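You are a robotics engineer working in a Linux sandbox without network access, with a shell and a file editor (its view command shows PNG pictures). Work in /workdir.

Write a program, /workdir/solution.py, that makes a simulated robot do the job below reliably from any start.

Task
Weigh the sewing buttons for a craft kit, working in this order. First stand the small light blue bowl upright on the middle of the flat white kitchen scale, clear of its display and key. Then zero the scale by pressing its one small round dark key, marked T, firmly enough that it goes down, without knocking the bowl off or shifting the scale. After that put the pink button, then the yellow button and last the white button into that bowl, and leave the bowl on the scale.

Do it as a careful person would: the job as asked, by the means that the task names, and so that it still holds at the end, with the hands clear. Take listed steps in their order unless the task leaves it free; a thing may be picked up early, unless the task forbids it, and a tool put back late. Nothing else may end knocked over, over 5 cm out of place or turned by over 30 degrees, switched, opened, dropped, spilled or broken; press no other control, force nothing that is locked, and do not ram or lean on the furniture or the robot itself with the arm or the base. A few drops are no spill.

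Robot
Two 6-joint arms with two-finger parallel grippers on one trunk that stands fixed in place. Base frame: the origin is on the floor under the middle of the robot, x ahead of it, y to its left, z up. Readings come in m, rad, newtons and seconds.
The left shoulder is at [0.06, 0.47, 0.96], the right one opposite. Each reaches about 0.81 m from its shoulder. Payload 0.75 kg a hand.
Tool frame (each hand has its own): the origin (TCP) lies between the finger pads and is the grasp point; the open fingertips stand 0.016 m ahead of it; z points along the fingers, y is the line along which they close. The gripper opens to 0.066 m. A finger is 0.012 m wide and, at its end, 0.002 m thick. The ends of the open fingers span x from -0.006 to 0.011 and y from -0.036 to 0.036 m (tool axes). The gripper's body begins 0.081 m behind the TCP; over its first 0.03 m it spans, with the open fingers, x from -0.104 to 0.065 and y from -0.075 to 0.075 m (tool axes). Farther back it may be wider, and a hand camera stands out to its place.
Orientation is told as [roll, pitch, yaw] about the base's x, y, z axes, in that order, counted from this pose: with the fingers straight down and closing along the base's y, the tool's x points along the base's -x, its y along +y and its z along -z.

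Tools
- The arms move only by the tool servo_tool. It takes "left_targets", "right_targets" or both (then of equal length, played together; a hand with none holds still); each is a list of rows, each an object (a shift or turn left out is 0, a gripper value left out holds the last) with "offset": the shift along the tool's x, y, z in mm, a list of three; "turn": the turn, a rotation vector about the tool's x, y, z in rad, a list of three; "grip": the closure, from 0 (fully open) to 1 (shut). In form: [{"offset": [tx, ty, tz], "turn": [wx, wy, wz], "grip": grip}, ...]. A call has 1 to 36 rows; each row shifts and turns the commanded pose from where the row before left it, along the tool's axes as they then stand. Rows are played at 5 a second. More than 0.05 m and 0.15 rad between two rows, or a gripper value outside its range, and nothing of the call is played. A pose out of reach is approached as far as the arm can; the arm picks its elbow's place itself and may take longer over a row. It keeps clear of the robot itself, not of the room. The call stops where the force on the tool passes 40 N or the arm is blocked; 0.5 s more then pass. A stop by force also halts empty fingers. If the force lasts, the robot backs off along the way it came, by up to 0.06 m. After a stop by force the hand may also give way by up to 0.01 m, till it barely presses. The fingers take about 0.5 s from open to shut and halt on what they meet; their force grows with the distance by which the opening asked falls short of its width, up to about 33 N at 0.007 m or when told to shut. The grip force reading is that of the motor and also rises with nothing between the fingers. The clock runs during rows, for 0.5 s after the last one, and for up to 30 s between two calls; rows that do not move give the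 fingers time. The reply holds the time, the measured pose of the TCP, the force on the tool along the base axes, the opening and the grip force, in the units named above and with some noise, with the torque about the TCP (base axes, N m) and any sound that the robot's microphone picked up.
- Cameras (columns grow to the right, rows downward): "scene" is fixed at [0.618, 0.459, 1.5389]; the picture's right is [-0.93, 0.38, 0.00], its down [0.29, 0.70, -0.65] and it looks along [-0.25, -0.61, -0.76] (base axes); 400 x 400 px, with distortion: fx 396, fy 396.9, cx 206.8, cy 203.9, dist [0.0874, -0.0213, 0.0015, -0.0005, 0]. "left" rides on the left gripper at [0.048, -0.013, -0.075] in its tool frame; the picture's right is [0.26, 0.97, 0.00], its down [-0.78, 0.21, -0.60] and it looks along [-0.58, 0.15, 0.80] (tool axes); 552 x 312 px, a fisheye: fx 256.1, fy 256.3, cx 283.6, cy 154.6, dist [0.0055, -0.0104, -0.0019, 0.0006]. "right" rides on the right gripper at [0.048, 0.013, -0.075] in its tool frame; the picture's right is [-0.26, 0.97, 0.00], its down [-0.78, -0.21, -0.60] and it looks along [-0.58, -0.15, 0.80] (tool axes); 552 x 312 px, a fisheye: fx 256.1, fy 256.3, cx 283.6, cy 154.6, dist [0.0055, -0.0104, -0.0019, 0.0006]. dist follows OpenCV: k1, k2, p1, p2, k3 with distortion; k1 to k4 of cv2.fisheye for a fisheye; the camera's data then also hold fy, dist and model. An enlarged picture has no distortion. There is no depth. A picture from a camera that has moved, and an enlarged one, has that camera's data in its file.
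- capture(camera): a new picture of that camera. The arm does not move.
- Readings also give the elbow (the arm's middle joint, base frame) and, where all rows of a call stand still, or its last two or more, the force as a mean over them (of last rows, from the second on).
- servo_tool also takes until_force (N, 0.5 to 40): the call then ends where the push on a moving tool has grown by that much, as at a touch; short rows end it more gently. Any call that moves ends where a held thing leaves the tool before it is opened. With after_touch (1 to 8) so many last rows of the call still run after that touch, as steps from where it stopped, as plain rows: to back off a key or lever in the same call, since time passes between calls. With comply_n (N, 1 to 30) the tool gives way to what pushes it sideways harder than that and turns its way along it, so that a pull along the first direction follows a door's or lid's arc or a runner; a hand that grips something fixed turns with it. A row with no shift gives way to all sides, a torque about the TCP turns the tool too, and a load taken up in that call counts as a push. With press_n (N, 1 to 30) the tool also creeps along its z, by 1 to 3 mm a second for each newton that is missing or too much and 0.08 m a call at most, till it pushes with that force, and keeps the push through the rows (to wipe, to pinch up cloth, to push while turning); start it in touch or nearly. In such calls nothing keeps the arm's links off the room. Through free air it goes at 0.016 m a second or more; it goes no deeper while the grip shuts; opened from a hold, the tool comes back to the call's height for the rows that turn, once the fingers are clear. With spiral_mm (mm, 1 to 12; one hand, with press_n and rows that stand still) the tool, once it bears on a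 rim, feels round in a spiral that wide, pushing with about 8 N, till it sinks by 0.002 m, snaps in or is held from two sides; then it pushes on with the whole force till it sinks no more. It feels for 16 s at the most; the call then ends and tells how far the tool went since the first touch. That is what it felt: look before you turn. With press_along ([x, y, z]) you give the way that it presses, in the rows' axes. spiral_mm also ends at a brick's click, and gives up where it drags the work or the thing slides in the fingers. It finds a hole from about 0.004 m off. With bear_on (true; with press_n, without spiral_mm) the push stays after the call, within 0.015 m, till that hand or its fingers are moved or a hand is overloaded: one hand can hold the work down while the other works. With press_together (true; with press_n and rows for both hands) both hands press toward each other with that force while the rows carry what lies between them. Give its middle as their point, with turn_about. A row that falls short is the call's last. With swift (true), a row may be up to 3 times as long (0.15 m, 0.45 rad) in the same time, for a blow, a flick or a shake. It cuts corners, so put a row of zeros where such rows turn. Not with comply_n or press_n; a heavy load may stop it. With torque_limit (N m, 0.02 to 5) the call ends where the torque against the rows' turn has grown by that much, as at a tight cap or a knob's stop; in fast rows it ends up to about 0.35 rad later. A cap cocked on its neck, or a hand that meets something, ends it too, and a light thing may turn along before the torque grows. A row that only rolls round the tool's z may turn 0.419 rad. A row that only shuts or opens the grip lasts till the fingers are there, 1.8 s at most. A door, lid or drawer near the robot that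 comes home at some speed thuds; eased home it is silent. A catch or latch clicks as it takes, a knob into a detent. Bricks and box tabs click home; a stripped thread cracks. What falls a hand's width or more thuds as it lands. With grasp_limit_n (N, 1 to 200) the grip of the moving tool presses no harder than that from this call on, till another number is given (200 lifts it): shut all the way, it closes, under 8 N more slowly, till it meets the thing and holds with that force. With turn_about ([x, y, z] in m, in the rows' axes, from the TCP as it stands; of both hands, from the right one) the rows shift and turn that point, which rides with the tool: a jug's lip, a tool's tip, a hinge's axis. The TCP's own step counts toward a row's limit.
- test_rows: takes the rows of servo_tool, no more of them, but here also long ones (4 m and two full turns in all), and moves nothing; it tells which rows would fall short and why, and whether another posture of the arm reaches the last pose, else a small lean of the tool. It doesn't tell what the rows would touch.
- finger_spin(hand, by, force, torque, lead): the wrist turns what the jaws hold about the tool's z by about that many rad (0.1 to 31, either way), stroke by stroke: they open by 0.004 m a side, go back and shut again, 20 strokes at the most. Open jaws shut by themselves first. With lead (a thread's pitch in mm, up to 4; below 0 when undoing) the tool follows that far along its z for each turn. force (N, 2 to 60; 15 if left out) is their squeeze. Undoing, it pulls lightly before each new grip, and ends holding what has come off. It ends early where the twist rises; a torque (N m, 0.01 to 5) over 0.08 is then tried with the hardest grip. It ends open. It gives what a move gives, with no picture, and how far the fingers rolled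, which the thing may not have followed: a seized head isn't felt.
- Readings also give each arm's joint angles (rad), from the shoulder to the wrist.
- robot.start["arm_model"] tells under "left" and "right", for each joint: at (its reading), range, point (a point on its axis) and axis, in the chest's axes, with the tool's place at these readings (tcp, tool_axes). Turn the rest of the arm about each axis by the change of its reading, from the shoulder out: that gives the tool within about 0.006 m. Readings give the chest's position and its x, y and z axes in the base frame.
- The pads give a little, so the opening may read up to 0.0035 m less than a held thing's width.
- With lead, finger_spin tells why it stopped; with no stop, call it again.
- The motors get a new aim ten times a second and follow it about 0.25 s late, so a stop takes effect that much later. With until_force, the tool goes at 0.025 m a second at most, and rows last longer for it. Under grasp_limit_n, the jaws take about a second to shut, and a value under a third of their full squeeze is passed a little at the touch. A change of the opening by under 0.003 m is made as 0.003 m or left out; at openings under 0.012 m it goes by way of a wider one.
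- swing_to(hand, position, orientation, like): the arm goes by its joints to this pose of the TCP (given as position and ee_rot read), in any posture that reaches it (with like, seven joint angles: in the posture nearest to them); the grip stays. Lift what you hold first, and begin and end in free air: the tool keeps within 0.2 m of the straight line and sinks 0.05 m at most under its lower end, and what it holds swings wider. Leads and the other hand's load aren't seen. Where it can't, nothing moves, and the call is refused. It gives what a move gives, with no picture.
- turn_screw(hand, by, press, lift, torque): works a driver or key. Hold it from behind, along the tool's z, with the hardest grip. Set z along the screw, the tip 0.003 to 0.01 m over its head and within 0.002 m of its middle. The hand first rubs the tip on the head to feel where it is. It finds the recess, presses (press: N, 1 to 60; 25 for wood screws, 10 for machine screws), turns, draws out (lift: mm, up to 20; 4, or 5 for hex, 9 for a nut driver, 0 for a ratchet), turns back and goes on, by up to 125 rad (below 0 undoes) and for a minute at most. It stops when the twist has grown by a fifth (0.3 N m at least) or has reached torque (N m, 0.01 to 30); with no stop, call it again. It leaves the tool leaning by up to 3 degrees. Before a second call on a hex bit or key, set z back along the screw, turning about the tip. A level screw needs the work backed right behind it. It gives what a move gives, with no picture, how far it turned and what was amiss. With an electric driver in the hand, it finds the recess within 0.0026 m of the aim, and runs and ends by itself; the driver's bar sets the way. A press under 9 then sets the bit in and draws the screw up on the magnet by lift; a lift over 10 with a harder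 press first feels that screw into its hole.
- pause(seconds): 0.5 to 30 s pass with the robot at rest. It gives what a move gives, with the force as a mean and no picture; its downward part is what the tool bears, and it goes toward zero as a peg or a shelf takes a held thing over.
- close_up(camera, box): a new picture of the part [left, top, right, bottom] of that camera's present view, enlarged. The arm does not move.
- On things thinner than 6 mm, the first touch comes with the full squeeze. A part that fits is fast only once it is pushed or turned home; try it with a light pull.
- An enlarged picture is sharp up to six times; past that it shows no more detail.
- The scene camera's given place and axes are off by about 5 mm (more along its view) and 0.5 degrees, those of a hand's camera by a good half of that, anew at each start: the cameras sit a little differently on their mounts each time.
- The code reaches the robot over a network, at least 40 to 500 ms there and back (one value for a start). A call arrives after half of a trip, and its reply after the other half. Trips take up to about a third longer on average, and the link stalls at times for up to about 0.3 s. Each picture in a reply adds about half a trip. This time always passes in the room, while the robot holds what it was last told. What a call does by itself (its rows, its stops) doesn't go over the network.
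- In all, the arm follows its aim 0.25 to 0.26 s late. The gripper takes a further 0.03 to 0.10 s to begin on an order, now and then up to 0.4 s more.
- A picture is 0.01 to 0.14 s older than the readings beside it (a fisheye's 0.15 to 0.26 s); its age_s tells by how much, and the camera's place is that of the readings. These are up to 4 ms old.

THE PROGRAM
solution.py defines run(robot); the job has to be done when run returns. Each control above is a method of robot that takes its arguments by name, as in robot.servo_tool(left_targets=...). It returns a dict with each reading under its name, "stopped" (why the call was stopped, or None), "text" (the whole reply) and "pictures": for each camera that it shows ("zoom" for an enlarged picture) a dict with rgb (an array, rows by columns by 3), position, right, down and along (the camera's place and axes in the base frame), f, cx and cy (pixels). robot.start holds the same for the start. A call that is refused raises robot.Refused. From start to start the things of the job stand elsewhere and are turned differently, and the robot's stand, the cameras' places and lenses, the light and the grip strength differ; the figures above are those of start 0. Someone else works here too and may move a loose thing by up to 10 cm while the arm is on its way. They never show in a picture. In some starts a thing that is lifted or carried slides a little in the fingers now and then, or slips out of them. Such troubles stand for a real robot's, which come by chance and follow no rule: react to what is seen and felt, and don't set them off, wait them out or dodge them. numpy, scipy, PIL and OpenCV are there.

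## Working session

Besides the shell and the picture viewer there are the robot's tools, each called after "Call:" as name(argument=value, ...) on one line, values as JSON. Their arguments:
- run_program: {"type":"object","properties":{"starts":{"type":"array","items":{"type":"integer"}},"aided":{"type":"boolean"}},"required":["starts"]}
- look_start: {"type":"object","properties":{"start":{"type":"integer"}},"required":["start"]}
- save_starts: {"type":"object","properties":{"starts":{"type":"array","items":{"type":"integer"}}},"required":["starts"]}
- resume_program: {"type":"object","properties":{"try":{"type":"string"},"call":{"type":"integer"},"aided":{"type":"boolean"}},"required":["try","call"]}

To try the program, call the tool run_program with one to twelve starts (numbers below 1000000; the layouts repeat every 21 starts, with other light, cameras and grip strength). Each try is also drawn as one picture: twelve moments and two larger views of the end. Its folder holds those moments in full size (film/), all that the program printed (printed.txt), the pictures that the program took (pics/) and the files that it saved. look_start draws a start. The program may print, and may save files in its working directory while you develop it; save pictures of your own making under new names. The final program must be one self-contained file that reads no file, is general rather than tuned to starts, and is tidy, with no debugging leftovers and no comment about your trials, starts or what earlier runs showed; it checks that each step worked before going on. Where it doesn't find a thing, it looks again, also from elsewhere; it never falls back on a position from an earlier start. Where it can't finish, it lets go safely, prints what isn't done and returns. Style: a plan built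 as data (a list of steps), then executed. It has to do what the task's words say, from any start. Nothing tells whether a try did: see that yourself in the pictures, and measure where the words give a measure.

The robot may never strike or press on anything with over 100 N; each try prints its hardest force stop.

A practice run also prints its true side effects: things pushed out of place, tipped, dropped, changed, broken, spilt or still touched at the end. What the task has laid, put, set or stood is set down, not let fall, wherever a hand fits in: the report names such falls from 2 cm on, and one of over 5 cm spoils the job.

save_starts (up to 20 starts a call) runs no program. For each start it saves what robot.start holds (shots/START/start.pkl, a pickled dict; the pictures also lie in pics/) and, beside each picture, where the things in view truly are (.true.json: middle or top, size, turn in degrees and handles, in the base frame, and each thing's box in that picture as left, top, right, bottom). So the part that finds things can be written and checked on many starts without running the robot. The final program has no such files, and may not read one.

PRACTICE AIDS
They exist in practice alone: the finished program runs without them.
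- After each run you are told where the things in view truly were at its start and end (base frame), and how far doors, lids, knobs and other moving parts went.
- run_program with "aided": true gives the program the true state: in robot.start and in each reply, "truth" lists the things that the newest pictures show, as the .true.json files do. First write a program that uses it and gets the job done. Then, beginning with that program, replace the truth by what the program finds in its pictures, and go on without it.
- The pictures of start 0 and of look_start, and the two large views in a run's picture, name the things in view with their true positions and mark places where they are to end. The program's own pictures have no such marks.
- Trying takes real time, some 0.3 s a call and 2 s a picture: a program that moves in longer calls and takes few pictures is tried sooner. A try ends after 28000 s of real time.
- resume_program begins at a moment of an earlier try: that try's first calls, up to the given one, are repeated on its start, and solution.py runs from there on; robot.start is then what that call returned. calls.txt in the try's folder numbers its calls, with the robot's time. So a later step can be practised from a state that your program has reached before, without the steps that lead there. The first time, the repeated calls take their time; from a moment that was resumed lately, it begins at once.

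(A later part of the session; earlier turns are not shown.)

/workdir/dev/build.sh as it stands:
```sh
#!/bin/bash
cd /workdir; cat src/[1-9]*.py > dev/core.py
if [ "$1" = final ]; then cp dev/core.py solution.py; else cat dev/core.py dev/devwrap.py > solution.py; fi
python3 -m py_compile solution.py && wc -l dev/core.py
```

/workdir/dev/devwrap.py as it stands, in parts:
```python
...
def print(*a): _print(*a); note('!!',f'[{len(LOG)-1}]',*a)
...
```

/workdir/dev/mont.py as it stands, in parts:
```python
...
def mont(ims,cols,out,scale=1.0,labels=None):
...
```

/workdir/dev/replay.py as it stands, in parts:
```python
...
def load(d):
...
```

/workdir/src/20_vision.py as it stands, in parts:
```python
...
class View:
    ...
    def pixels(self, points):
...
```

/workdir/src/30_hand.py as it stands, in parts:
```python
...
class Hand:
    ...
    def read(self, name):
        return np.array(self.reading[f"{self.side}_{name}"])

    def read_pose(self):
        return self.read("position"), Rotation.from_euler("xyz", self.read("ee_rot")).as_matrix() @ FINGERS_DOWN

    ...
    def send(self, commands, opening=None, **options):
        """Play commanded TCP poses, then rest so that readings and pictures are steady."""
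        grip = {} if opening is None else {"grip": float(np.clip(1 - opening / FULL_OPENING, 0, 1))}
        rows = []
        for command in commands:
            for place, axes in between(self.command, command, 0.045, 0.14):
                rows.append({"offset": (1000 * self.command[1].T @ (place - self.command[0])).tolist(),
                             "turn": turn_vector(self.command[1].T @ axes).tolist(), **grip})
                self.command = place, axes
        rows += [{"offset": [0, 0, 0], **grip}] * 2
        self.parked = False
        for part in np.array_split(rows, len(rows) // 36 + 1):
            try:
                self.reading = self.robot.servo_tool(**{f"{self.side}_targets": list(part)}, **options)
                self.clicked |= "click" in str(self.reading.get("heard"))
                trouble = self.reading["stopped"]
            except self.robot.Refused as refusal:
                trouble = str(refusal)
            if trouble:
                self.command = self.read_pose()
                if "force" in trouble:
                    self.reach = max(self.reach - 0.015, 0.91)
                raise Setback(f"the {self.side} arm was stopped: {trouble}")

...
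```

```bash
cd /workdir && ls runs | tail -12; grep -n -B12 -A25 '!!' runs/020_start56/notes.txt | cut -c1-230 | head -120
```

```text
019_start30
019_start32
019_start33
019_start34
020_start33
020_start42
020_start43
020_start44
020_start46
020_start47
020_start56
020_start57
78-  [90] mv r [496.  -46.5 885.4] err [-0.4 -0.9 -0.8] [ 0.  -0.   0.4] F 6.0 w 66.0
79-  [91] find bowl near [542.2 -19.8 778. ] 130.0 -> [0.2 0.9 1.2]
80-  [92] mv r [ 359.9 -520.   980.1] err [-0.6  3.4  9.5] [ 1.  -0.7 -0. ] F -8.4 w 66.0
81-  [93] find pink button near [520.   0. 760.] 420.0 -> [-101.7  175.7    0.1]
82-  [94] mv l [381.3 190.6 868. ] err [-1.1  1.8  0.5] [0.8 0.  0. ] F -1.5 w 66.0
83-  [95] find pink button near [418.3 175.7 760. ] 130.0 -> [19.  22.1  1.4]
84-  [96] mv l [399.4 210.3 868. ] err [-2.1 -1.3 -0.7] [ 0.1  0.4 -0.3] F 3.4 w 66.0
85-  [97] find pink button near [437.2 197.8 760. ] 130.0 -> [-0.8  0.4  1.5]
86-  [98] mv l [423.2 202.6 793.7] err [ 3.3 -1.6  2.7] [ 0.2 -0.2  0.1] F 5.5 w 37.9
87-  [99] find pink button near [436.5 198.2 760. ] 130.0 -> [-0.8  1.7  2.7]
88-  [100] blue 92.2
89-  [100] find bowl near [542.4 -18.9 778. ] 110.0 -> [-15.2 -21.1   0.6]
90:!! [100] put the pink button into the bowl: the bowl seems to have been moved
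91-  [101] mv l [426.5 200.9 868. ] err [-0.7  0.7 -0.4] [-0.3 -0.1 -0.1] F -9.0 w 37.9
92-  [102] mv l [359.9 520.  980.1] err [-0.9 -0.6 -1.9] [-1.3 -0.4  0.1] F -9.9 w 37.9
93-== [103] put the pink button into the bowl
94-  [104] find bowl near [542.2 -19.8 778. ] 50.0 -> [-14.9 -19.9   0.6]
95-  [104] find bowl near [520.   0. 760.] 420.0 -> None
96-  [104] find bowl near [520.   0. 778.] 420.0 -> None
97-  [105] find bowl near [520.   0. 760.] 420.0 -> [ -0.8 -46.6   1.8]
98-  [105] find bowl near [520.   0. 778.] 420.0 -> [  7.3 -39.9   0.6]
99-  [106] mv r [485.5 -62.1 912. ] err [ 2.6 -5.2 -8.4] [-1.   0.7 -0.1] F -4.7 w 66.0
100-  [107] find bowl near [527.3 -39.9 778. ] 130.0 -> [14.5 20.6  1.4]
101-  [108] mv r [494.7 -47.1 908.4] err [ 0.7 -0.2 -3.4] [-0.3  0.4 -0.2] F -1.1 w 66.0
102-  [109] find bowl near [541.9 -19.4 778. ] 130.0 -> [0.6 0.4 1.5]
103-  [110] mv r [496.  -46.5 885.4] err [ 0.3 -0.5  1.9] [ 0.1 -0.8  0.1] F 6.3 w 66.0
104-  [111] find bowl near [542.2 -19.8 778. ] 130.0 -> [-0.   0.8  1.3]
105-  [112] mv r [ 359.9 -520.   980.1] err [-2.5  3.1 10.4] [ 1.5 -0.4 -0.1] F -8.9 w 66.0
106-  [113] find pink button near [520.   0. 760.] 420.0 -> [-101.7  175.7    0.1]
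107-  [114] mv l [381.3 190.5 868. ] err [-0.5  1.8 -0.1] [ 1.5  0.4 -0.2] F -1.3 w 66.0
108-  [115] find pink button near [418.3 175.7 760. ] 130.0 -> [18.7 22.3  1.4]
109-  [116] mv l [399.1 210.5 868. ] err [ 2.7 -0.7  2.8] [-0.3 -0.4 -0.2] F -2.0 w 66.0
110-  [117] find pink button near [437. 198. 760.] 130.0 -> [-0.4  0.5  1.5]
111-  [118] mv l [423.3 202.8 793.7] err [ 0.3  0.9 -1.7] [-0.   0.5  0.2] F 5.4 w 37.9
112-  [119] find pink button near [436.6 198.5 760. ] 130.0 -> [-1.5  1.5  2.8]
113-  [120] blue 92.7
114-  [121] mv l [435.1 199.9 776.8] err [-2.   0.7 -0.8] [ 0.5  0.  -0.2] F 3.8 w 37.9
115-  [122] mv l [435.1 199.9 776.8] err [-0.3 -1.9  0.5] [-0.2 -0.1  0.1] F 3.2 w 37.9
116-  [123] mv l [435.1 199.9 776.8] err [-0.3  0.6 -0.5] [-0.   0.3  0.1] F 3.1 w 37.9
117-  [124] mv l [435.1 199.9 770.8] err [0.1 1.  0.4] [0.1 0.2 0.1] F 5.1 w 37.9
118-  [130] lower True tip [435.4 201.  762.4] F 5.1 5.1@783.0 5.3@782.0 5.5@780.5 5.7@778.8 5.8@775.8 10.4@775.6
119-  [131] find pink button near [435.4 201.  762.4] 20.0 -> [ 0.1 -0.5  0.6]
120-  [132] grip 0.0 -> 23.8 gf 12.5 F 8.2
121:!! [133] put the pink button into the bowl: the left arm was stopped: stopped in row 14 (left hand): the held thing left the tool; the commanded pose is now the measured one
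122-  [134] mv l [472.5  52.5 868. ] err [ 2.  -0.4  6.3] [ 0.3 -0.5  0.2] F -5.5 w 0.0
123-  [135] mv l [432.6 196.5 777. ] err [ 0.6 -1.1 -1.3] [-0.5 -0.4 -0.1] F 5.2 w 0.0
124-  [136] grip 10.0 -> 10.1 gf 0.1 F 5.3
125-  [137] mv l [432.6 195.2 868. ] err [-0.1 -0.3 -0.7] [-0.1 -0.1 -0.1] F -9.0 w 10.1
126-  [138] mv l [359.9 520.  980.1] err [-1.   1.5 -3.8] [-1.  -0.5  0.1] F -9.4 w 10.1
127-== [139] put the pink button into the bowl
128-  [140] find bowl near [542.2 -19.8 778. ] 50.0 -> [-15.  -20.1   0.5]
129-  [140] find bowl near [520.   0. 760.] 420.0 -> None
130-  [140] find bowl near [520.   0. 778.] 420.0 -> None
131-  [141] find bowl near [520.   0. 760.] 420.0 -> [ -0.7 -46.5   1.9]
132-  [141] find bowl near [520.   0. 778.] 420.0 -> [  7.4 -39.9   0.6]
133-  [142] mv r [485.5 -62.1 912. ] err [ 1.4 -2.5 -9.8] [-1.1  1.2 -0.5] F -4.8 w 66.0
134-  [143] find bowl near [527.4 -39.9 778. ] 130.0 -> [14.8 20.5  1.3]
135-  [144] mv r [494.9 -47.1 908.3] err [ 2.1 -0.5 -3.1] [-0.2  0.2 -0.1] F 1.5 w 66.0
136-  [145] find bowl near [542.1 -19.5 778. ] 130.0 -> [0.3 0.6 1.8]
137-  [146] mv r [496.  -46.5 885.4] err [-0.1 -1.6 -0.5] [ 0.1 -0.1 -0. ] F 6.0 w 66.0
138-  [147] find bowl near [542.2 -19.8 778. ] 130.0 -> [0.1 1.1 1.1]
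139-  [148] mv r [ 359.9 -520.   980.1] err [-3.2  3.1 10.1] [ 1.5 -0.5  0.4] F -9.1 w 66.0
140-  [150] mv r [496.2 -45.5 885.4] err [ 0.4 -4.  -8.5] [-1.2  0.6 -0. ] F -3.2 w 66.0
141-  [151] find bowl near [542.3 -18.8 778. ] 130.0 -> [ 0.2 -0.2  1.2]
142-  [151] find pink button near [542.6 -19.  790. ] 35.0 -> None
143-  [151] find pink button near [520.   0. 760.] 420.0 -> [-74.1  47.    0.1]
144-  [152] mv r [ 359.9 -520.   980.1] err [-1.9  5.  10.1] [ 1.3 -0.8  0. ] F -8.6 w 66.0
145-  [153] mv l [411.4  66.9 868. ] err [1.6 0.8 0.5] [ 1.1  0.2 -0.1] F -2.9 w 66.0
146-  [154] find pink button near [445.9  47.  760. ] 130.0 -> [19.  23.9  1.1]
--
241-  [258] find bowl near [542.2 -19.8 778. ] 50.0 -> [-15.7 -21.6  -0.3]
242-  [258] find bowl near [520.   0. 760.] 420.0 -> None
243-  [258] find bowl near [520.   0. 778.] 420.0 -> None
244-  [259] find bowl near [520.   0. 760.] 420.0 -> [ -0.7 -46.4   2. ]
245-  [259] find bowl near [520.   0. 778.] 420.0 -> [  7.4 -39.7   0.8]
246-  [260] mv r [485.6 -62.  912.1] err [ 2.4 -4.3 -7. ] [-1.1  0.5 -0.2] F -4.7 w 66.0
247-  [261] find bowl near [527.4 -39.7 778. ] 130.0 -> [14.8 20.2  1.5]
248-  [262] mv r [495.1 -47.2 908.5] err [ 1.3  0.9 -2.2] [-0.2  0.1 -0. ] F 1.5 w 66.0
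249-  [263] find bowl near [542.3 -19.5 778. ] 130.0 -> [-0.   0.4  1.5]
250-  [264] mv r [496.  -46.5 885.4] err [-1.2 -0.  -1.2] [ 0.3  0.1 -0.1] F 6.2 w 66.0
251-  [265] find bowl near [542.2 -19.8 778. ] 130.0 -> [0.2 0.9 1.2]
252-  [266] mv r [ 359.9 -520.   980.1] err [-2.5  3.  10.1] [ 1.4 -0.8  0.4] F -8.9 w 66.0
253:!! [267] done
```

```bash
cd /workdir && sed -n '/yellow button into/,$p' runs/020_start47/notes.txt | cut -c1-220 | head -90; cat dev/faults.py
```

```text
== [100] put the yellow button into the bowl
  [101] find bowl near [542.2  35.7 778. ] 50.0 -> [ 9.8 -0.1  0.9]
  [101] find yellow button near [520.   0. 760.] 420.0 -> [-131.3  138.6    0.1]
  [102] mv l [353.4 157.1 868. ] err [ 1.   3.2 -1.5] [1.1 0.3 0.1] F -1.2 w 65.8
  [103] find yellow button near [388.7 138.6 760. ] 130.0 -> [-1.5 -3.3  2.1]
  [104] mv l [374.9 141.8 794.3] err [ 2.4 -1.   1. ] [ 0.1 -0.2 -0.2] F 5.2 w 38.3
  [105] find yellow button near [387.2 135.2 760. ] 130.0 -> [-1.   0.5  3.1]
  [106] blue 96.8
  [106] find bowl near [550.7  33.2 778. ] 110.0 -> [1.4 2.3 0.9]
  [107] mv l [386.2 135.8 777.1] err [-2.   0.7 -0. ] [0.1 0.5 0.2] F 4.1 w 38.3
  [108] mv l [386.2 135.8 777.1] err [ 0.3 -0.6 -0.1] [-0.2 -0.1 -0. ] F 3.3 w 38.3
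  [109] mv l [386.2 135.8 771.1] err [ 1.4 -0.7  1.8] [-0.1 -0.3 -0. ] F 4.9 w 38.3
  [115] lower True tip [386.4 135.1 763.2] F 4.9 5.8@783.7 5.7@781.6 5.5@780.8 5.4@778.1 6.0@775.9 10.6@775.9
  [116] find yellow button near [386.4 135.1 763.2] 20.0 -> [0.4 0.8 0.1]
  [117] grip 0.0 -> 23.8 gf 13.5 F 10.4
!! [118] put the yellow button into the bowl: the left arm was stopped: stopped in row 11 (left hand): the held thing left the tool; the commanded pose is now the measured one
  [119] grip 10.0 -> 10.0 gf 0.0 F -1.0
  [120] mv l [483.9  90.1 868. ] err [-2.5  2.   3.7] [ 0.   0.2 -0. ] F -8.5 w 10.0
  [121] mv l [360.1 520.  980. ] err [-1.9 -2.5 -6.4] [-1.5 -0.5  0. ] F -10.0 w 10.0
== [122] put the yellow button into the bowl
  [123] find bowl near [542.2  35.7 778. ] 50.0 -> [ 9.9 -0.2  0.9]
  [124] mv l [502.8  59.8 884.5] err [-0.6 -1.   4.4] [ 1.   0.5 -0.1] F -4.2 w 66.0
  [125] find bowl near [550.7  33.2 778. ] 130.0 -> [0.2 0.6 1.1]
  [125] find yellow button near [550.8  33.8 790. ] 35.0 -> None
  [125] find yellow button near [520.   0. 760.] 420.0 -> None
  [125] find yellow button near [520.   0. 778.] 420.0 -> None
  [126] mv l [360.1 520.  980. ] err [ 1.8  0.4 -3.4] [-0.9 -0.8 -0.1] F -3.3 w 66.0
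  [127] find yellow button near [520.   0. 760.] 420.0 -> None
  [127] find yellow button near [520.   0. 778.] 420.0 -> None
  [128] find yellow button near [520.   0. 760.] 420.0 -> None
  [128] find yellow button near [520.   0. 778.] 420.0 -> None
  [129] find yellow button near [520.   0. 760.] 420.0 -> None
  [129] find yellow button near [520.   0. 778.] 420.0 -> None
  [130] find yellow button near [520.   0. 760.] 420.0 -> None
  [130] find yellow button near [520.   0. 778.] 420.0 -> None
  [131] find yellow button near [520.   0. 760.] 420.0 -> [-43.7 122.6   0.1]
  [132] mv l [439.4 137.7 868. ] err [0.1 2.3 1.9] [1.  0.4 0.1] F -2.1 w 66.0
  [133] find yellow button near [476.3 122.6 760. ] 130.0 -> None
  [133] find yellow button near [476.3 122.6 778. ] 130.0 -> None
  [134] mv l [360.1 520.  980. ] err [-2.5 -0.9 -1.8] [-1.2 -0.3 -0.1] F -9.0 w 66.0
  [135] find yellow button near [520.   0. 760.] 420.0 -> None
  [135] find yellow button near [520.   0. 778.] 420.0 -> None
  [136] mv l [452.9 105.  870. ] err [1.8 2.6 2.5] [1.3 0.5 0. ] F -2.8 w 66.0
  [137] find yellow button near [520.   0. 760.] 420.0 -> None
  [137] find yellow button near [520.   0. 778.] 420.0 -> None
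  [138] mv l [360.1 520.  980. ] err [-0.3 -3.3 -1.8] [-1.3 -0.9 -0. ] F -5.1 w 66.0
  [139] mv r [537.5 -50.5 868. ] err [-4.7 -4.3 -7.7] [-1.2  0.8  0.2] F -2.0 w 66.0
  [140] find yellow button near [520.   0. 760.] 420.0 -> None
  [140] find yellow button near [520.   0. 778.] 420.0 -> None
  [141] mv r [449.9 -41.1 868.6] err [-0.3  0.6 -3.8] [-0.2  0.1  0.1] F -7.4 w 66.0
  [142] find yellow button near [520.   0. 760.] 420.0 -> None
  [142] find yellow button near [520.   0. 778.] 420.0 -> None
  [143] mv r [ 360.1 -520.   980. ] err [4.2 3.3 8.1] [ 1.7 -0.6  0. ] F -9.8 w 66.0
  [144] mv l [546.8 110.7 868. ] err [2.3 1.7 2.9] [1.  0.9 0.1] F -3.4 w 66.0
  [145] find yellow button near [520.   0. 760.] 420.0 -> None
  [145] find yellow button near [520.   0. 778.] 420.0 -> None
  [146] mv l [297.3 129.  962.4] err [ 1.1 -1.9  3.2] [ 0.  -0.7 -0.1] F 0.7 w 66.0
  [147] find yellow button near [520.   0. 760.] 420.0 -> None
  [147] find yellow button near [520.   0. 778.] 420.0 -> None
  [148] mv l [439.2 113.9 962.4] err [-1.4  2.1 -3.2] [ 0.5  0.6 -0.1] F -7.2 w 66.0
  [149] find yellow button near [520.   0. 760.] 420.0 -> None
  [149] find yellow button near [520.   0. 778.] 420.0 -> None
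  [150] mv l [548.8 126.2 938.4] err [-0.2  0.3  0.9] [0.2 0.6 0.1] F -4.8 w 66.0
  [151] find yellow button near [520.   0. 760.] 420.0 -> None
  [151] find yellow button near [520.   0. 778.] 420.0 -> None
  [152] mv l [286.  285.  962.4] err [ 1.2 -1.3 -0.5] [-1.1 -1.1  0. ] F 0.4 w 66.0
  [153] find yellow button near [520.   0. 760.] 420.0 -> [-38.9  89.4   0.5]
  [153] find yellow button near [520.   0. 778.] 420.0 -> [-53.4 102.   -0. ]
  [154] mv l [433.  270.7 962.4] err [-1.  -1.  -3.1] [ 0.2  0.7 -0.2] F -5.3 w 66.0
  [155] find yellow button near [520.   0. 760.] 420.0 -> None
  [155] find yellow button near [520.   0. 778.] 420.0 -> None
  [156] mv l [575.7 264.5 959.4] err [0.1 0.1 1.8] [0.1 0.6 0.1] F -8.2 w 66.0
  [157] find yellow button near [520.   0. 760.] 420.0 -> None
  [157] find yellow button near [520.   0. 778.] 420.0 -> None
  [158] mv l [360.1 520.  980. ] err [ 0.3  0.5 -1.6] [-1.  -1.  -0.3] F 1.4 w 66.0
  [159] mv r [ 297.3 -129.   962.4] err [-0.5 -1.4 -4.3] [-1.2 -0.   0.1] F -4.8 w 66.0
  [160] find yellow button near [520.   0. 760.] 420.0 -> [ -73.7 -117.3   -0.1]
  [161] mv r [ 410.2 -134.   868. ] err [-0.6 -2.3 -1.2] [-0.2  0.1 -0.2] F 0.6 w 66.0
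  [162] find yellow button near [ 446.3 -117.3  760. ] 130.0 -> None
  [162] find yellow button near [ 446.3 -117.3  778. ] 130.0 -> None
  [163] mv r [ 439.2 -113.9  962.4] err [-0.9  3.  -0.9] [-0.2  0.6  0.2] F -5.8 w 66.0
  [164] find yellow button near [520.   0. 760.] 420.0 -> None
  [164] find yellow button near [520.   0. 778.] 420.0 -> None
  [165] mv r [ 551.4 -124.5  940.6] err [-0.3  1.1  0.4] [-0.   0.3 -0.3] F -4.2 w 66.0
  [166] find yellow button near [520.   0. 760.] 420.0 -> None
  [166] find yellow button near [520.   0. 778.] 420.0 -> None
  [167] mv r [ 286.  -285.   962.4] err [2.1 0.3 7.9] [ 1.  -1.1 -0.2] F 0.8 w 66.0
  [168] find yellow button near [520.   0. 760.] 420.0 -> None
  [168] find yellow button near [520.   0. 778.] 420.0 -> None
  [169] mv r [ 433.  -270.7  962.4] err [-0.7 -0.5 -4.2] [-0.3  0.6  0.2] F -4.9 w 66.0

# ---- practice only: let go on purpose, to try the recovery
import os
_carry=Hand.carry; _count={'n':0}
def _faulty(self,*poses):
    w=float(self.read('width')); kind='button' if w>0.015 else 'bowl'
    _count[kind]=_count.get(kind,0)+1
    part=FAULTS.get((kind,_count[kind]))
    if part is None: return _carry(self,*poses)
    path=[q for a,b in zip([self.pose(),*poses],poses) for q in between(a,b,0.01,0.1)]
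    _carry(self,*path[:max(1,int(part*len(path)))])
    note('!! FAULT: letting go of the',kind,'at',self.pose()[0]*1000); self.grip(w+0.012); self.grip(0.0)
    _carry(self,*poses)
Hand.carry=_faulty
```

```bash
cd /workdir && python3 - <<'E'
import re
p='src/30_hand.py'; s=open(p).read()
old="""            if trouble:
                self.command = self.read_pose()
                if "force" in trouble:
"""
new="""            if trouble:
                self.command = self.read_pose()
                self.reading = self.robot.pause(seconds=1.0)
                if "force" in trouble:
"""
assert old in s
open(p,'w').write(s.replace(old,new))
E
cat > solution.py <<'E'
def run(robot):
    r = robot.pause(seconds=1.0)
    print({k:v for k,v in r.items() if k not in ('pictures','truth')})
E
cat runs/020_start47/calls.txt | sed -n 114,124p | cut -c1-200
```

```text
114 182.8 s servo_tool
115 184.0 s servo_tool
116 184.0 s capture
117 185.9 s servo_tool
118 188.8 s servo_tool
119 190.2 s servo_tool
120 191.4 s servo_tool
121 196.4 s servo_tool
122 196.5 s capture
123 196.8 s close_up
124 202.1 s servo_tool
```

Call:
resume_program(try="020_start47", call=118, aided=true)

```text
start 47: the program ran to its end; ended at 190 s after 1 calls; force stops 0; side effects: button was dropped, not set down; button was let fall 6 cm into its place; picture: runs/021_start47/film.png
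truly, at the start (base frame, m): small bowl middle [0.672, -0.228, 0.783], turned -96.0 degrees; kitchen scale pan top [0.529, 0.034, 0.778], turned -45.0 degrees; kitchen scale tare button middle [0.494, -0.078, 0.779], slid to -0.0 (shut 0.0, open 0.002); button middle [0.456, 0.23, 0.762], turned -123.0 degrees; button middle [0.374, 0.134, 0.762], turned -92.0 degrees; button middle [0.315, 0.088, 0.762], turned -40.0 degrees; kitchen scale middle [0.516, 0.021, 0.769], turned -45.0 degrees
truly, at the end (base frame, m): small bowl middle [0.538, 0.033, 0.801], turned -72.0 degrees; kitchen scale pan top [0.529, 0.034, 0.778], turned -45.0 degrees; kitchen scale tare button middle [0.494, -0.078, 0.779], slid to -0.0 (shut 0.0, open 0.002); button middle [0.546, 0.034, 0.787], turned -139.0 degrees; button middle [0.462, 0.098, 0.773], turned -135.0 degrees; button middle [0.315, 0.088, 0.762], turned -40.0 degrees; kitchen scale middle [0.516, 0.021, 0.769], turned -45.0 degrees; crepe leaf middle [0.654, 0.23, 0.762], its own corners [[0.63, 0.192, 0.763], [0.686, 0.24, 0.764], [0.667, 0.261, 0.763], [0.614, 0.21, 0.763]], 100% lying open; light green florist tape middle [0.53, 0.318, 0.766], turned -45.0 degrees; crepe leaf middle [0.689, 0.194, 0.762], its own corners [[0.669, 0.154, 0.763], [0.721, 0.207, 0.764], [0.7, 0.227, 0.763], [0.651, 0.171, 0.763]], 100% lying open; crepe petal middle [0.718, 0.12, 0.761], its own corners [[0.709, 0.093, 0.762], [0.742, 0.117, 0.762], [0.72, 0.144, 0.762], [0.69, 0.117, 0.761]], 100% lying open; florist wire middle [0.641, 0.292, 0.761]; florist wire middle [0.626, 0.307, 0.761]; florist wire middle [0.612, 0.322, 0.761]; crepe petal middle [0.737, 0.047, 0.761], its own corners [[0.745, 0.02, 0.762], [0.759, 0.057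, 0.762], [0.725, 0.068, 0.762], [0.715, 0.029, 0.762]], 100% lying open; crepe petal middle [0.803, 0.014, 0.762], its own corners [[0.803, -0.014, 0.762], [0.827, 0.018, 0.761], [0.798, 0.038, 0.761], [0.777, 0.003, 0.762]], 100% lying open
truly, parts that move: kitchen scale tare button slides from 0 (shut) to 2 (open) mm: -0 at the start, -0 to 2 on the way, -0 at the end
{'stopped': None, 'text': 'time_s: 190.4\nleft_position: [0.4682, 0.0858, 0.8583]\nleft_ee_rot: [0.077, -0.41, -0.794]\nleft_force: [-1.7, 2.2, -0.7]\nleft_mean force: [-2.52, 2.43, -0.75]\nleft_torque: [-0.12, -0.23, -0.06]\nleft_width: 0.0\nleft_gripper_force: 15.8\nleft_joint angles: [0.78, 0.579, 0.0, 1.466, -0.112, 0.688, 0.073]\nleft_elbow: [0.212, 0.319, 1.1779]\nright_position: [0.3503, -0.5167, 1.013]\nright_ee_rot: [0.035, -0.033, -0.192]\nright_force: [4.4, -0.8, 4.1]\nright_mean force: [4.33, -0.63, 3.71]\nright_torque: [0.08, 0.39, -0.02]\nright_width: 0.066\nright_gripper_force: 0.0\nright_joint angles: [-0.183, -0.222, 0.0, 1.97, 0.037, 1.361, 0.0]\nright_elbow: [0.052, -0.469, 1.266]\nchest position: [0.0001, 0.0, 0.96]\nchest axes: [[1.0, 0.0, 0.0], [0.0, 1.0, 0.0], [0.0, 0.0, 1.0]]', 'time_s': 190.4, 'left_position': [0.4682, 0.0858, 0.8583], 'left_ee_rot': [0.077, -0.41, -0.794], 'left_force': [-1.7, 2.2, -0.7], 'left_mean force': [-2.52, 2.43, -0.75], 'left_torque': [-0.12, -0.23, -0.06], 'left_width': 0.0, 'left_gripper_force': 15.8, 'left_joint angles': [0.78, 0.579, 0.0, 1.466, -0.112, 0.688, 0.073], 'left_elbow': [0.212, 0.319, 1.1779], 'right_position': [0.3503, -0.5167, 1.013], 'right_ee_rot': [0.035, -0.033, -0.192], 'right_force': [4.4, -0.8, 4.1], 'right_mean force': [4.33, -0.63, 3.71], 'right_torque': [0.08, 0.39, -0.02], 'right_width': 0.066, 'right_gripper_force':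 0.0, 'right_joint angles': [-0.183, -0.222, 0.0, 1.97, 0.037, 1.361, 0.0], 'right_elbow': [0.052, -0.469, 1.266], 'chest position': [0.0001, 0.0, 0.96], 'chest axes': [[1.0, 0.0, 0.0], [0.0, 1.0, 0.0], [0.0, 0.0, 1.0]]}
```

```bash
cd /workdir && grep -n -A7 "if trouble:" src/30_hand.py && dev/build.sh && ls runs | tail -3 && ls runs/020_start47 runs/020_start47/pics | head -40
```

```text
147:            if trouble:
148-                self.command = self.read_pose()
149-                self.reading = self.robot.pause(seconds=1.0)
150-                if "force" in trouble:
151-                    self.reach = max(self.reach - 0.015, 0.91)
152-                raise Setback(f"the {self.side} arm was stopped: {trouble}")
153-
154-    def move(self, *poses, opening=None):
1051 dev/core.py
020_start56
020_start57
021_start47
runs/020_start47:
calls.txt
film
film.png
log.pkl
notes.txt
pics
printed.txt
solution.py

runs/020_start47/pics:
000_left.json
000_left.png
000_right.json
000_right.png
000_scene.json
000_scene.png
004_scene.json
004_scene.png
005_scene.json
005_scene.png
008_left.json
008_left.png
010_left.json
010_left.png
013_scene.json
013_scene.png
014_scene.json
014_scene.png
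017_right.json
017_right.png
019_right.json
019_right.png
023_scene.json
023_scene.png
024_scene.json
024_scene.png
027_right.json
027_right.png
029_right.json
```

```bash
cd /workdir && cat dev/replay.py; echo -----; cat dev/mont.py; echo -----; cat dev/sum.py; echo ----; cat dev/finds.py
```

```text
"""Rebuild the views of logged finds, with finger masks."""
import pickle,sys,glob,re,numpy as np,cv2
sys.path.insert(0,'/workdir/dev')
from core import *
class Fake:
    def __init__(s,start): s.start=start
def load(d):
    LOG,KEEP=pickle.load(open(d+'/log.pkl','rb'))
    hands={s:Hand(Fake(LOG[0][2]),s) for s in('left','right')}
    for l in open(d+'/notes.txt'):
        if l.startswith('calib'):
            v=np.array(re.findall(r'-?\d+\.\d*',l),float); h=hands[l.split()[1]]
            h.twist,h.shift,h.mount=turn(np.radians(v[:3])),v[3:6]/1000,v[6:9]/1000
    sc=[k for k in KEEP if k[0]=='scale']
    scale=Scale(*sc[-1][1][:2],sc[-1][2])
    gains={}
    for i,(n,k,r) in enumerate(LOG):
        if n=='capture':
            cam=k['camera']
            if cam not in gains and cam=='scene': gains[cam]=scale.white_gains(View(r['pictures'][cam]))
    for k in KEEP:
        if k[0] in('inbowl','check'):
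            j=k[1]
            while not LOG[j][2].get('pictures'): j-=1
            cam=list(LOG[j][2]['pictures'])[0]
            if cam in hands: hands[cam].gains=k[4]
    def view(c,origin=None):
        j=c
        while True:
            while not LOG[j][2].get('pictures'): j-=1
            cam,pic=list(LOG[j][2]['pictures'].items())[0]
            if origin is None or (cam in hands)==(origin[2]<1.3): break
            j-=1
        if cam not in hands: return cam,View(pic,gains['scene'])
        h=hands[cam]; i=j
        while LOG[i][0]!='servo_tool' or cam+'_targets' not in LOG[i][1]: i-=1
        h.reading=LOG[i][2]
        return cam,h.view((pic,h.read_pose(),float(h.read('width'))))
    return LOG,KEEP,scale,view
-----
import sys,cv2,numpy as np
def mont(ims,cols,out,scale=1.0,labels=None):
    if scale!=1: ims=[cv2.resize(i,None,fx=scale,fy=scale,interpolation=cv2.INTER_AREA if scale<1 else cv2.INTER_CUBIC) for i in ims]
    H=max(i.shape[0] for i in ims); W=max(i.shape[1] for i in ims)
    rows=(len(ims)+cols-1)//cols
    M=np.zeros((rows*H,cols*W,3),np.uint8)
    for k,i in enumerate(ims):
        y,x=k//cols*H,k%cols*W
        M[y:y+i.shape[0],x:x+i.shape[1]]=i
        if labels: cv2.putText(M,str(labels[k]),(x+4,y+16),0,0.5,(0,0,255),1,cv2.LINE_AA)
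    cv2.imwrite(out,M)
if __name__=='__main__':
    cols=int(sys.argv[1]); sc=float(sys.argv[2]); fs=sys.argv[3:]
    mont([cv2.imread(f) for f in fs],cols,'/workdir/dev/m.png',sc,[f.split('/')[-1][:-4] for f in fs])
-----
"""Short summary of runs: setbacks, worst move errors, phantom forces, calibration."""
import pickle,sys,glob,re,numpy as np
for d in sorted(sum((glob.glob(f'/workdir/runs/{a}*') for a in sys.argv[1:]),[])):
    N=open(d+'/notes.txt').read().split('\n'); LOG,KEEP=pickle.load(open(d+'/log.pkl','rb'))
    errs=[np.array(re.search(r'err \[(.*?)\]',l).group(1).split(),float) for l in N if ' mv ' in l]
    z=np.array(errs)[:,2]; F=max(np.linalg.norm(r[s+'_force']) for n,k,r in LOG if n=='servo_tool' for s in('left','right'))
    mounts=[re.findall(r'\[(.*?)\]',l)[2] for l in N if l.startswith('calib')]
    print(d.split('/')[-1],f'calls {len(LOG)} zerr {z.min():.0f}..{z.max():.0f} Fmax {F:.0f} mounts',[' '.join(m.split()) for m in mounts],'widths',[l.split()[-1] for l in N if 'print_w' in l])
    for l in N:
        if l.startswith('!!') and not l.endswith('done') or 'Error' in l: print('    ',l[:170])
----
import pickle,sys,numpy as np,cv2
sys.path.insert(0,'/workdir/dev')
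from core import *
from mont import mont
# usage: finds.py run call call ...  draws the find results on their pictures
LOG,KEEP=pickle.load(open(sys.argv[1]+'/log.pkl','rb'))
T={t.name:t for t in (BOWL,KEY,PINK,YELLOW,WHITE)}
ims=[];lab=[]
for c in map(int,sys.argv[2:]):
    j=c
    while not LOG[j][2].get('pictures'): j-=1
    pic=list(LOG[j][2]['pictures'].values())[0]; im=pic['rgb'][...,::-1].copy()
    for k in KEEP:
        if k[0]=='find' and k[1]==c:
            _,_,o,ax,name,near,reach,r=k; v=View(pic); v.origin,v.axes=o,ax; t=T[name]
            for p,col in ((near,(255,0,0)),(r,(0,0,255))):
                if p is not None:
                    for q in v.pixels(p+t.height*UP+t.radius*level(np.linspace(0,6.28,20))): cv2.circle(im,tuple(np.round(q).astype(int).tolist()),1,col,-1)
    ims.append(im); lab.append(str(c))
mont(ims,3 if len(ims)>4 else 2,'/workdir/dev/m.png',0.75,lab)
```

```bash
cd /workdir && cat > dev/t_edge.py <<'E'
import sys; sys.path.insert(0,'/workdir/dev')
from replay import *
from mont import mont
LOG,KEEP,scale,view=load('runs/020_start47')
ims=[];lab=[]
P=np.array([0.476,0.1,0.773])
for c in (127,128,131,133,137,145,147,149,153):
    cam,v=view(c)
    u=v.pixels(P).astype(int)
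    im=(np.clip(np.nan_to_num(v.rgb),0,1)*255).astype(np.uint8)[...,::-1]
    im=cv2.copyMakeBorder(im,60,60,60,60,cv2.BORDER_CONSTANT)
    x,y=np.clip(u,0,[v.rgb.shape[1]-1,v.rgb.shape[0]-1])
    ims.append(cv2.resize(im[y:y+120,x:x+120],None,fx=2.5,fy=2.5,interpolation=cv2.INTER_CUBIC)); lab.append(f'{c} {cam}')
mont(ims,3,'dev/m.png',1,lab)
E
python3 dev/t_edge.py
```

```text
(no output)
```

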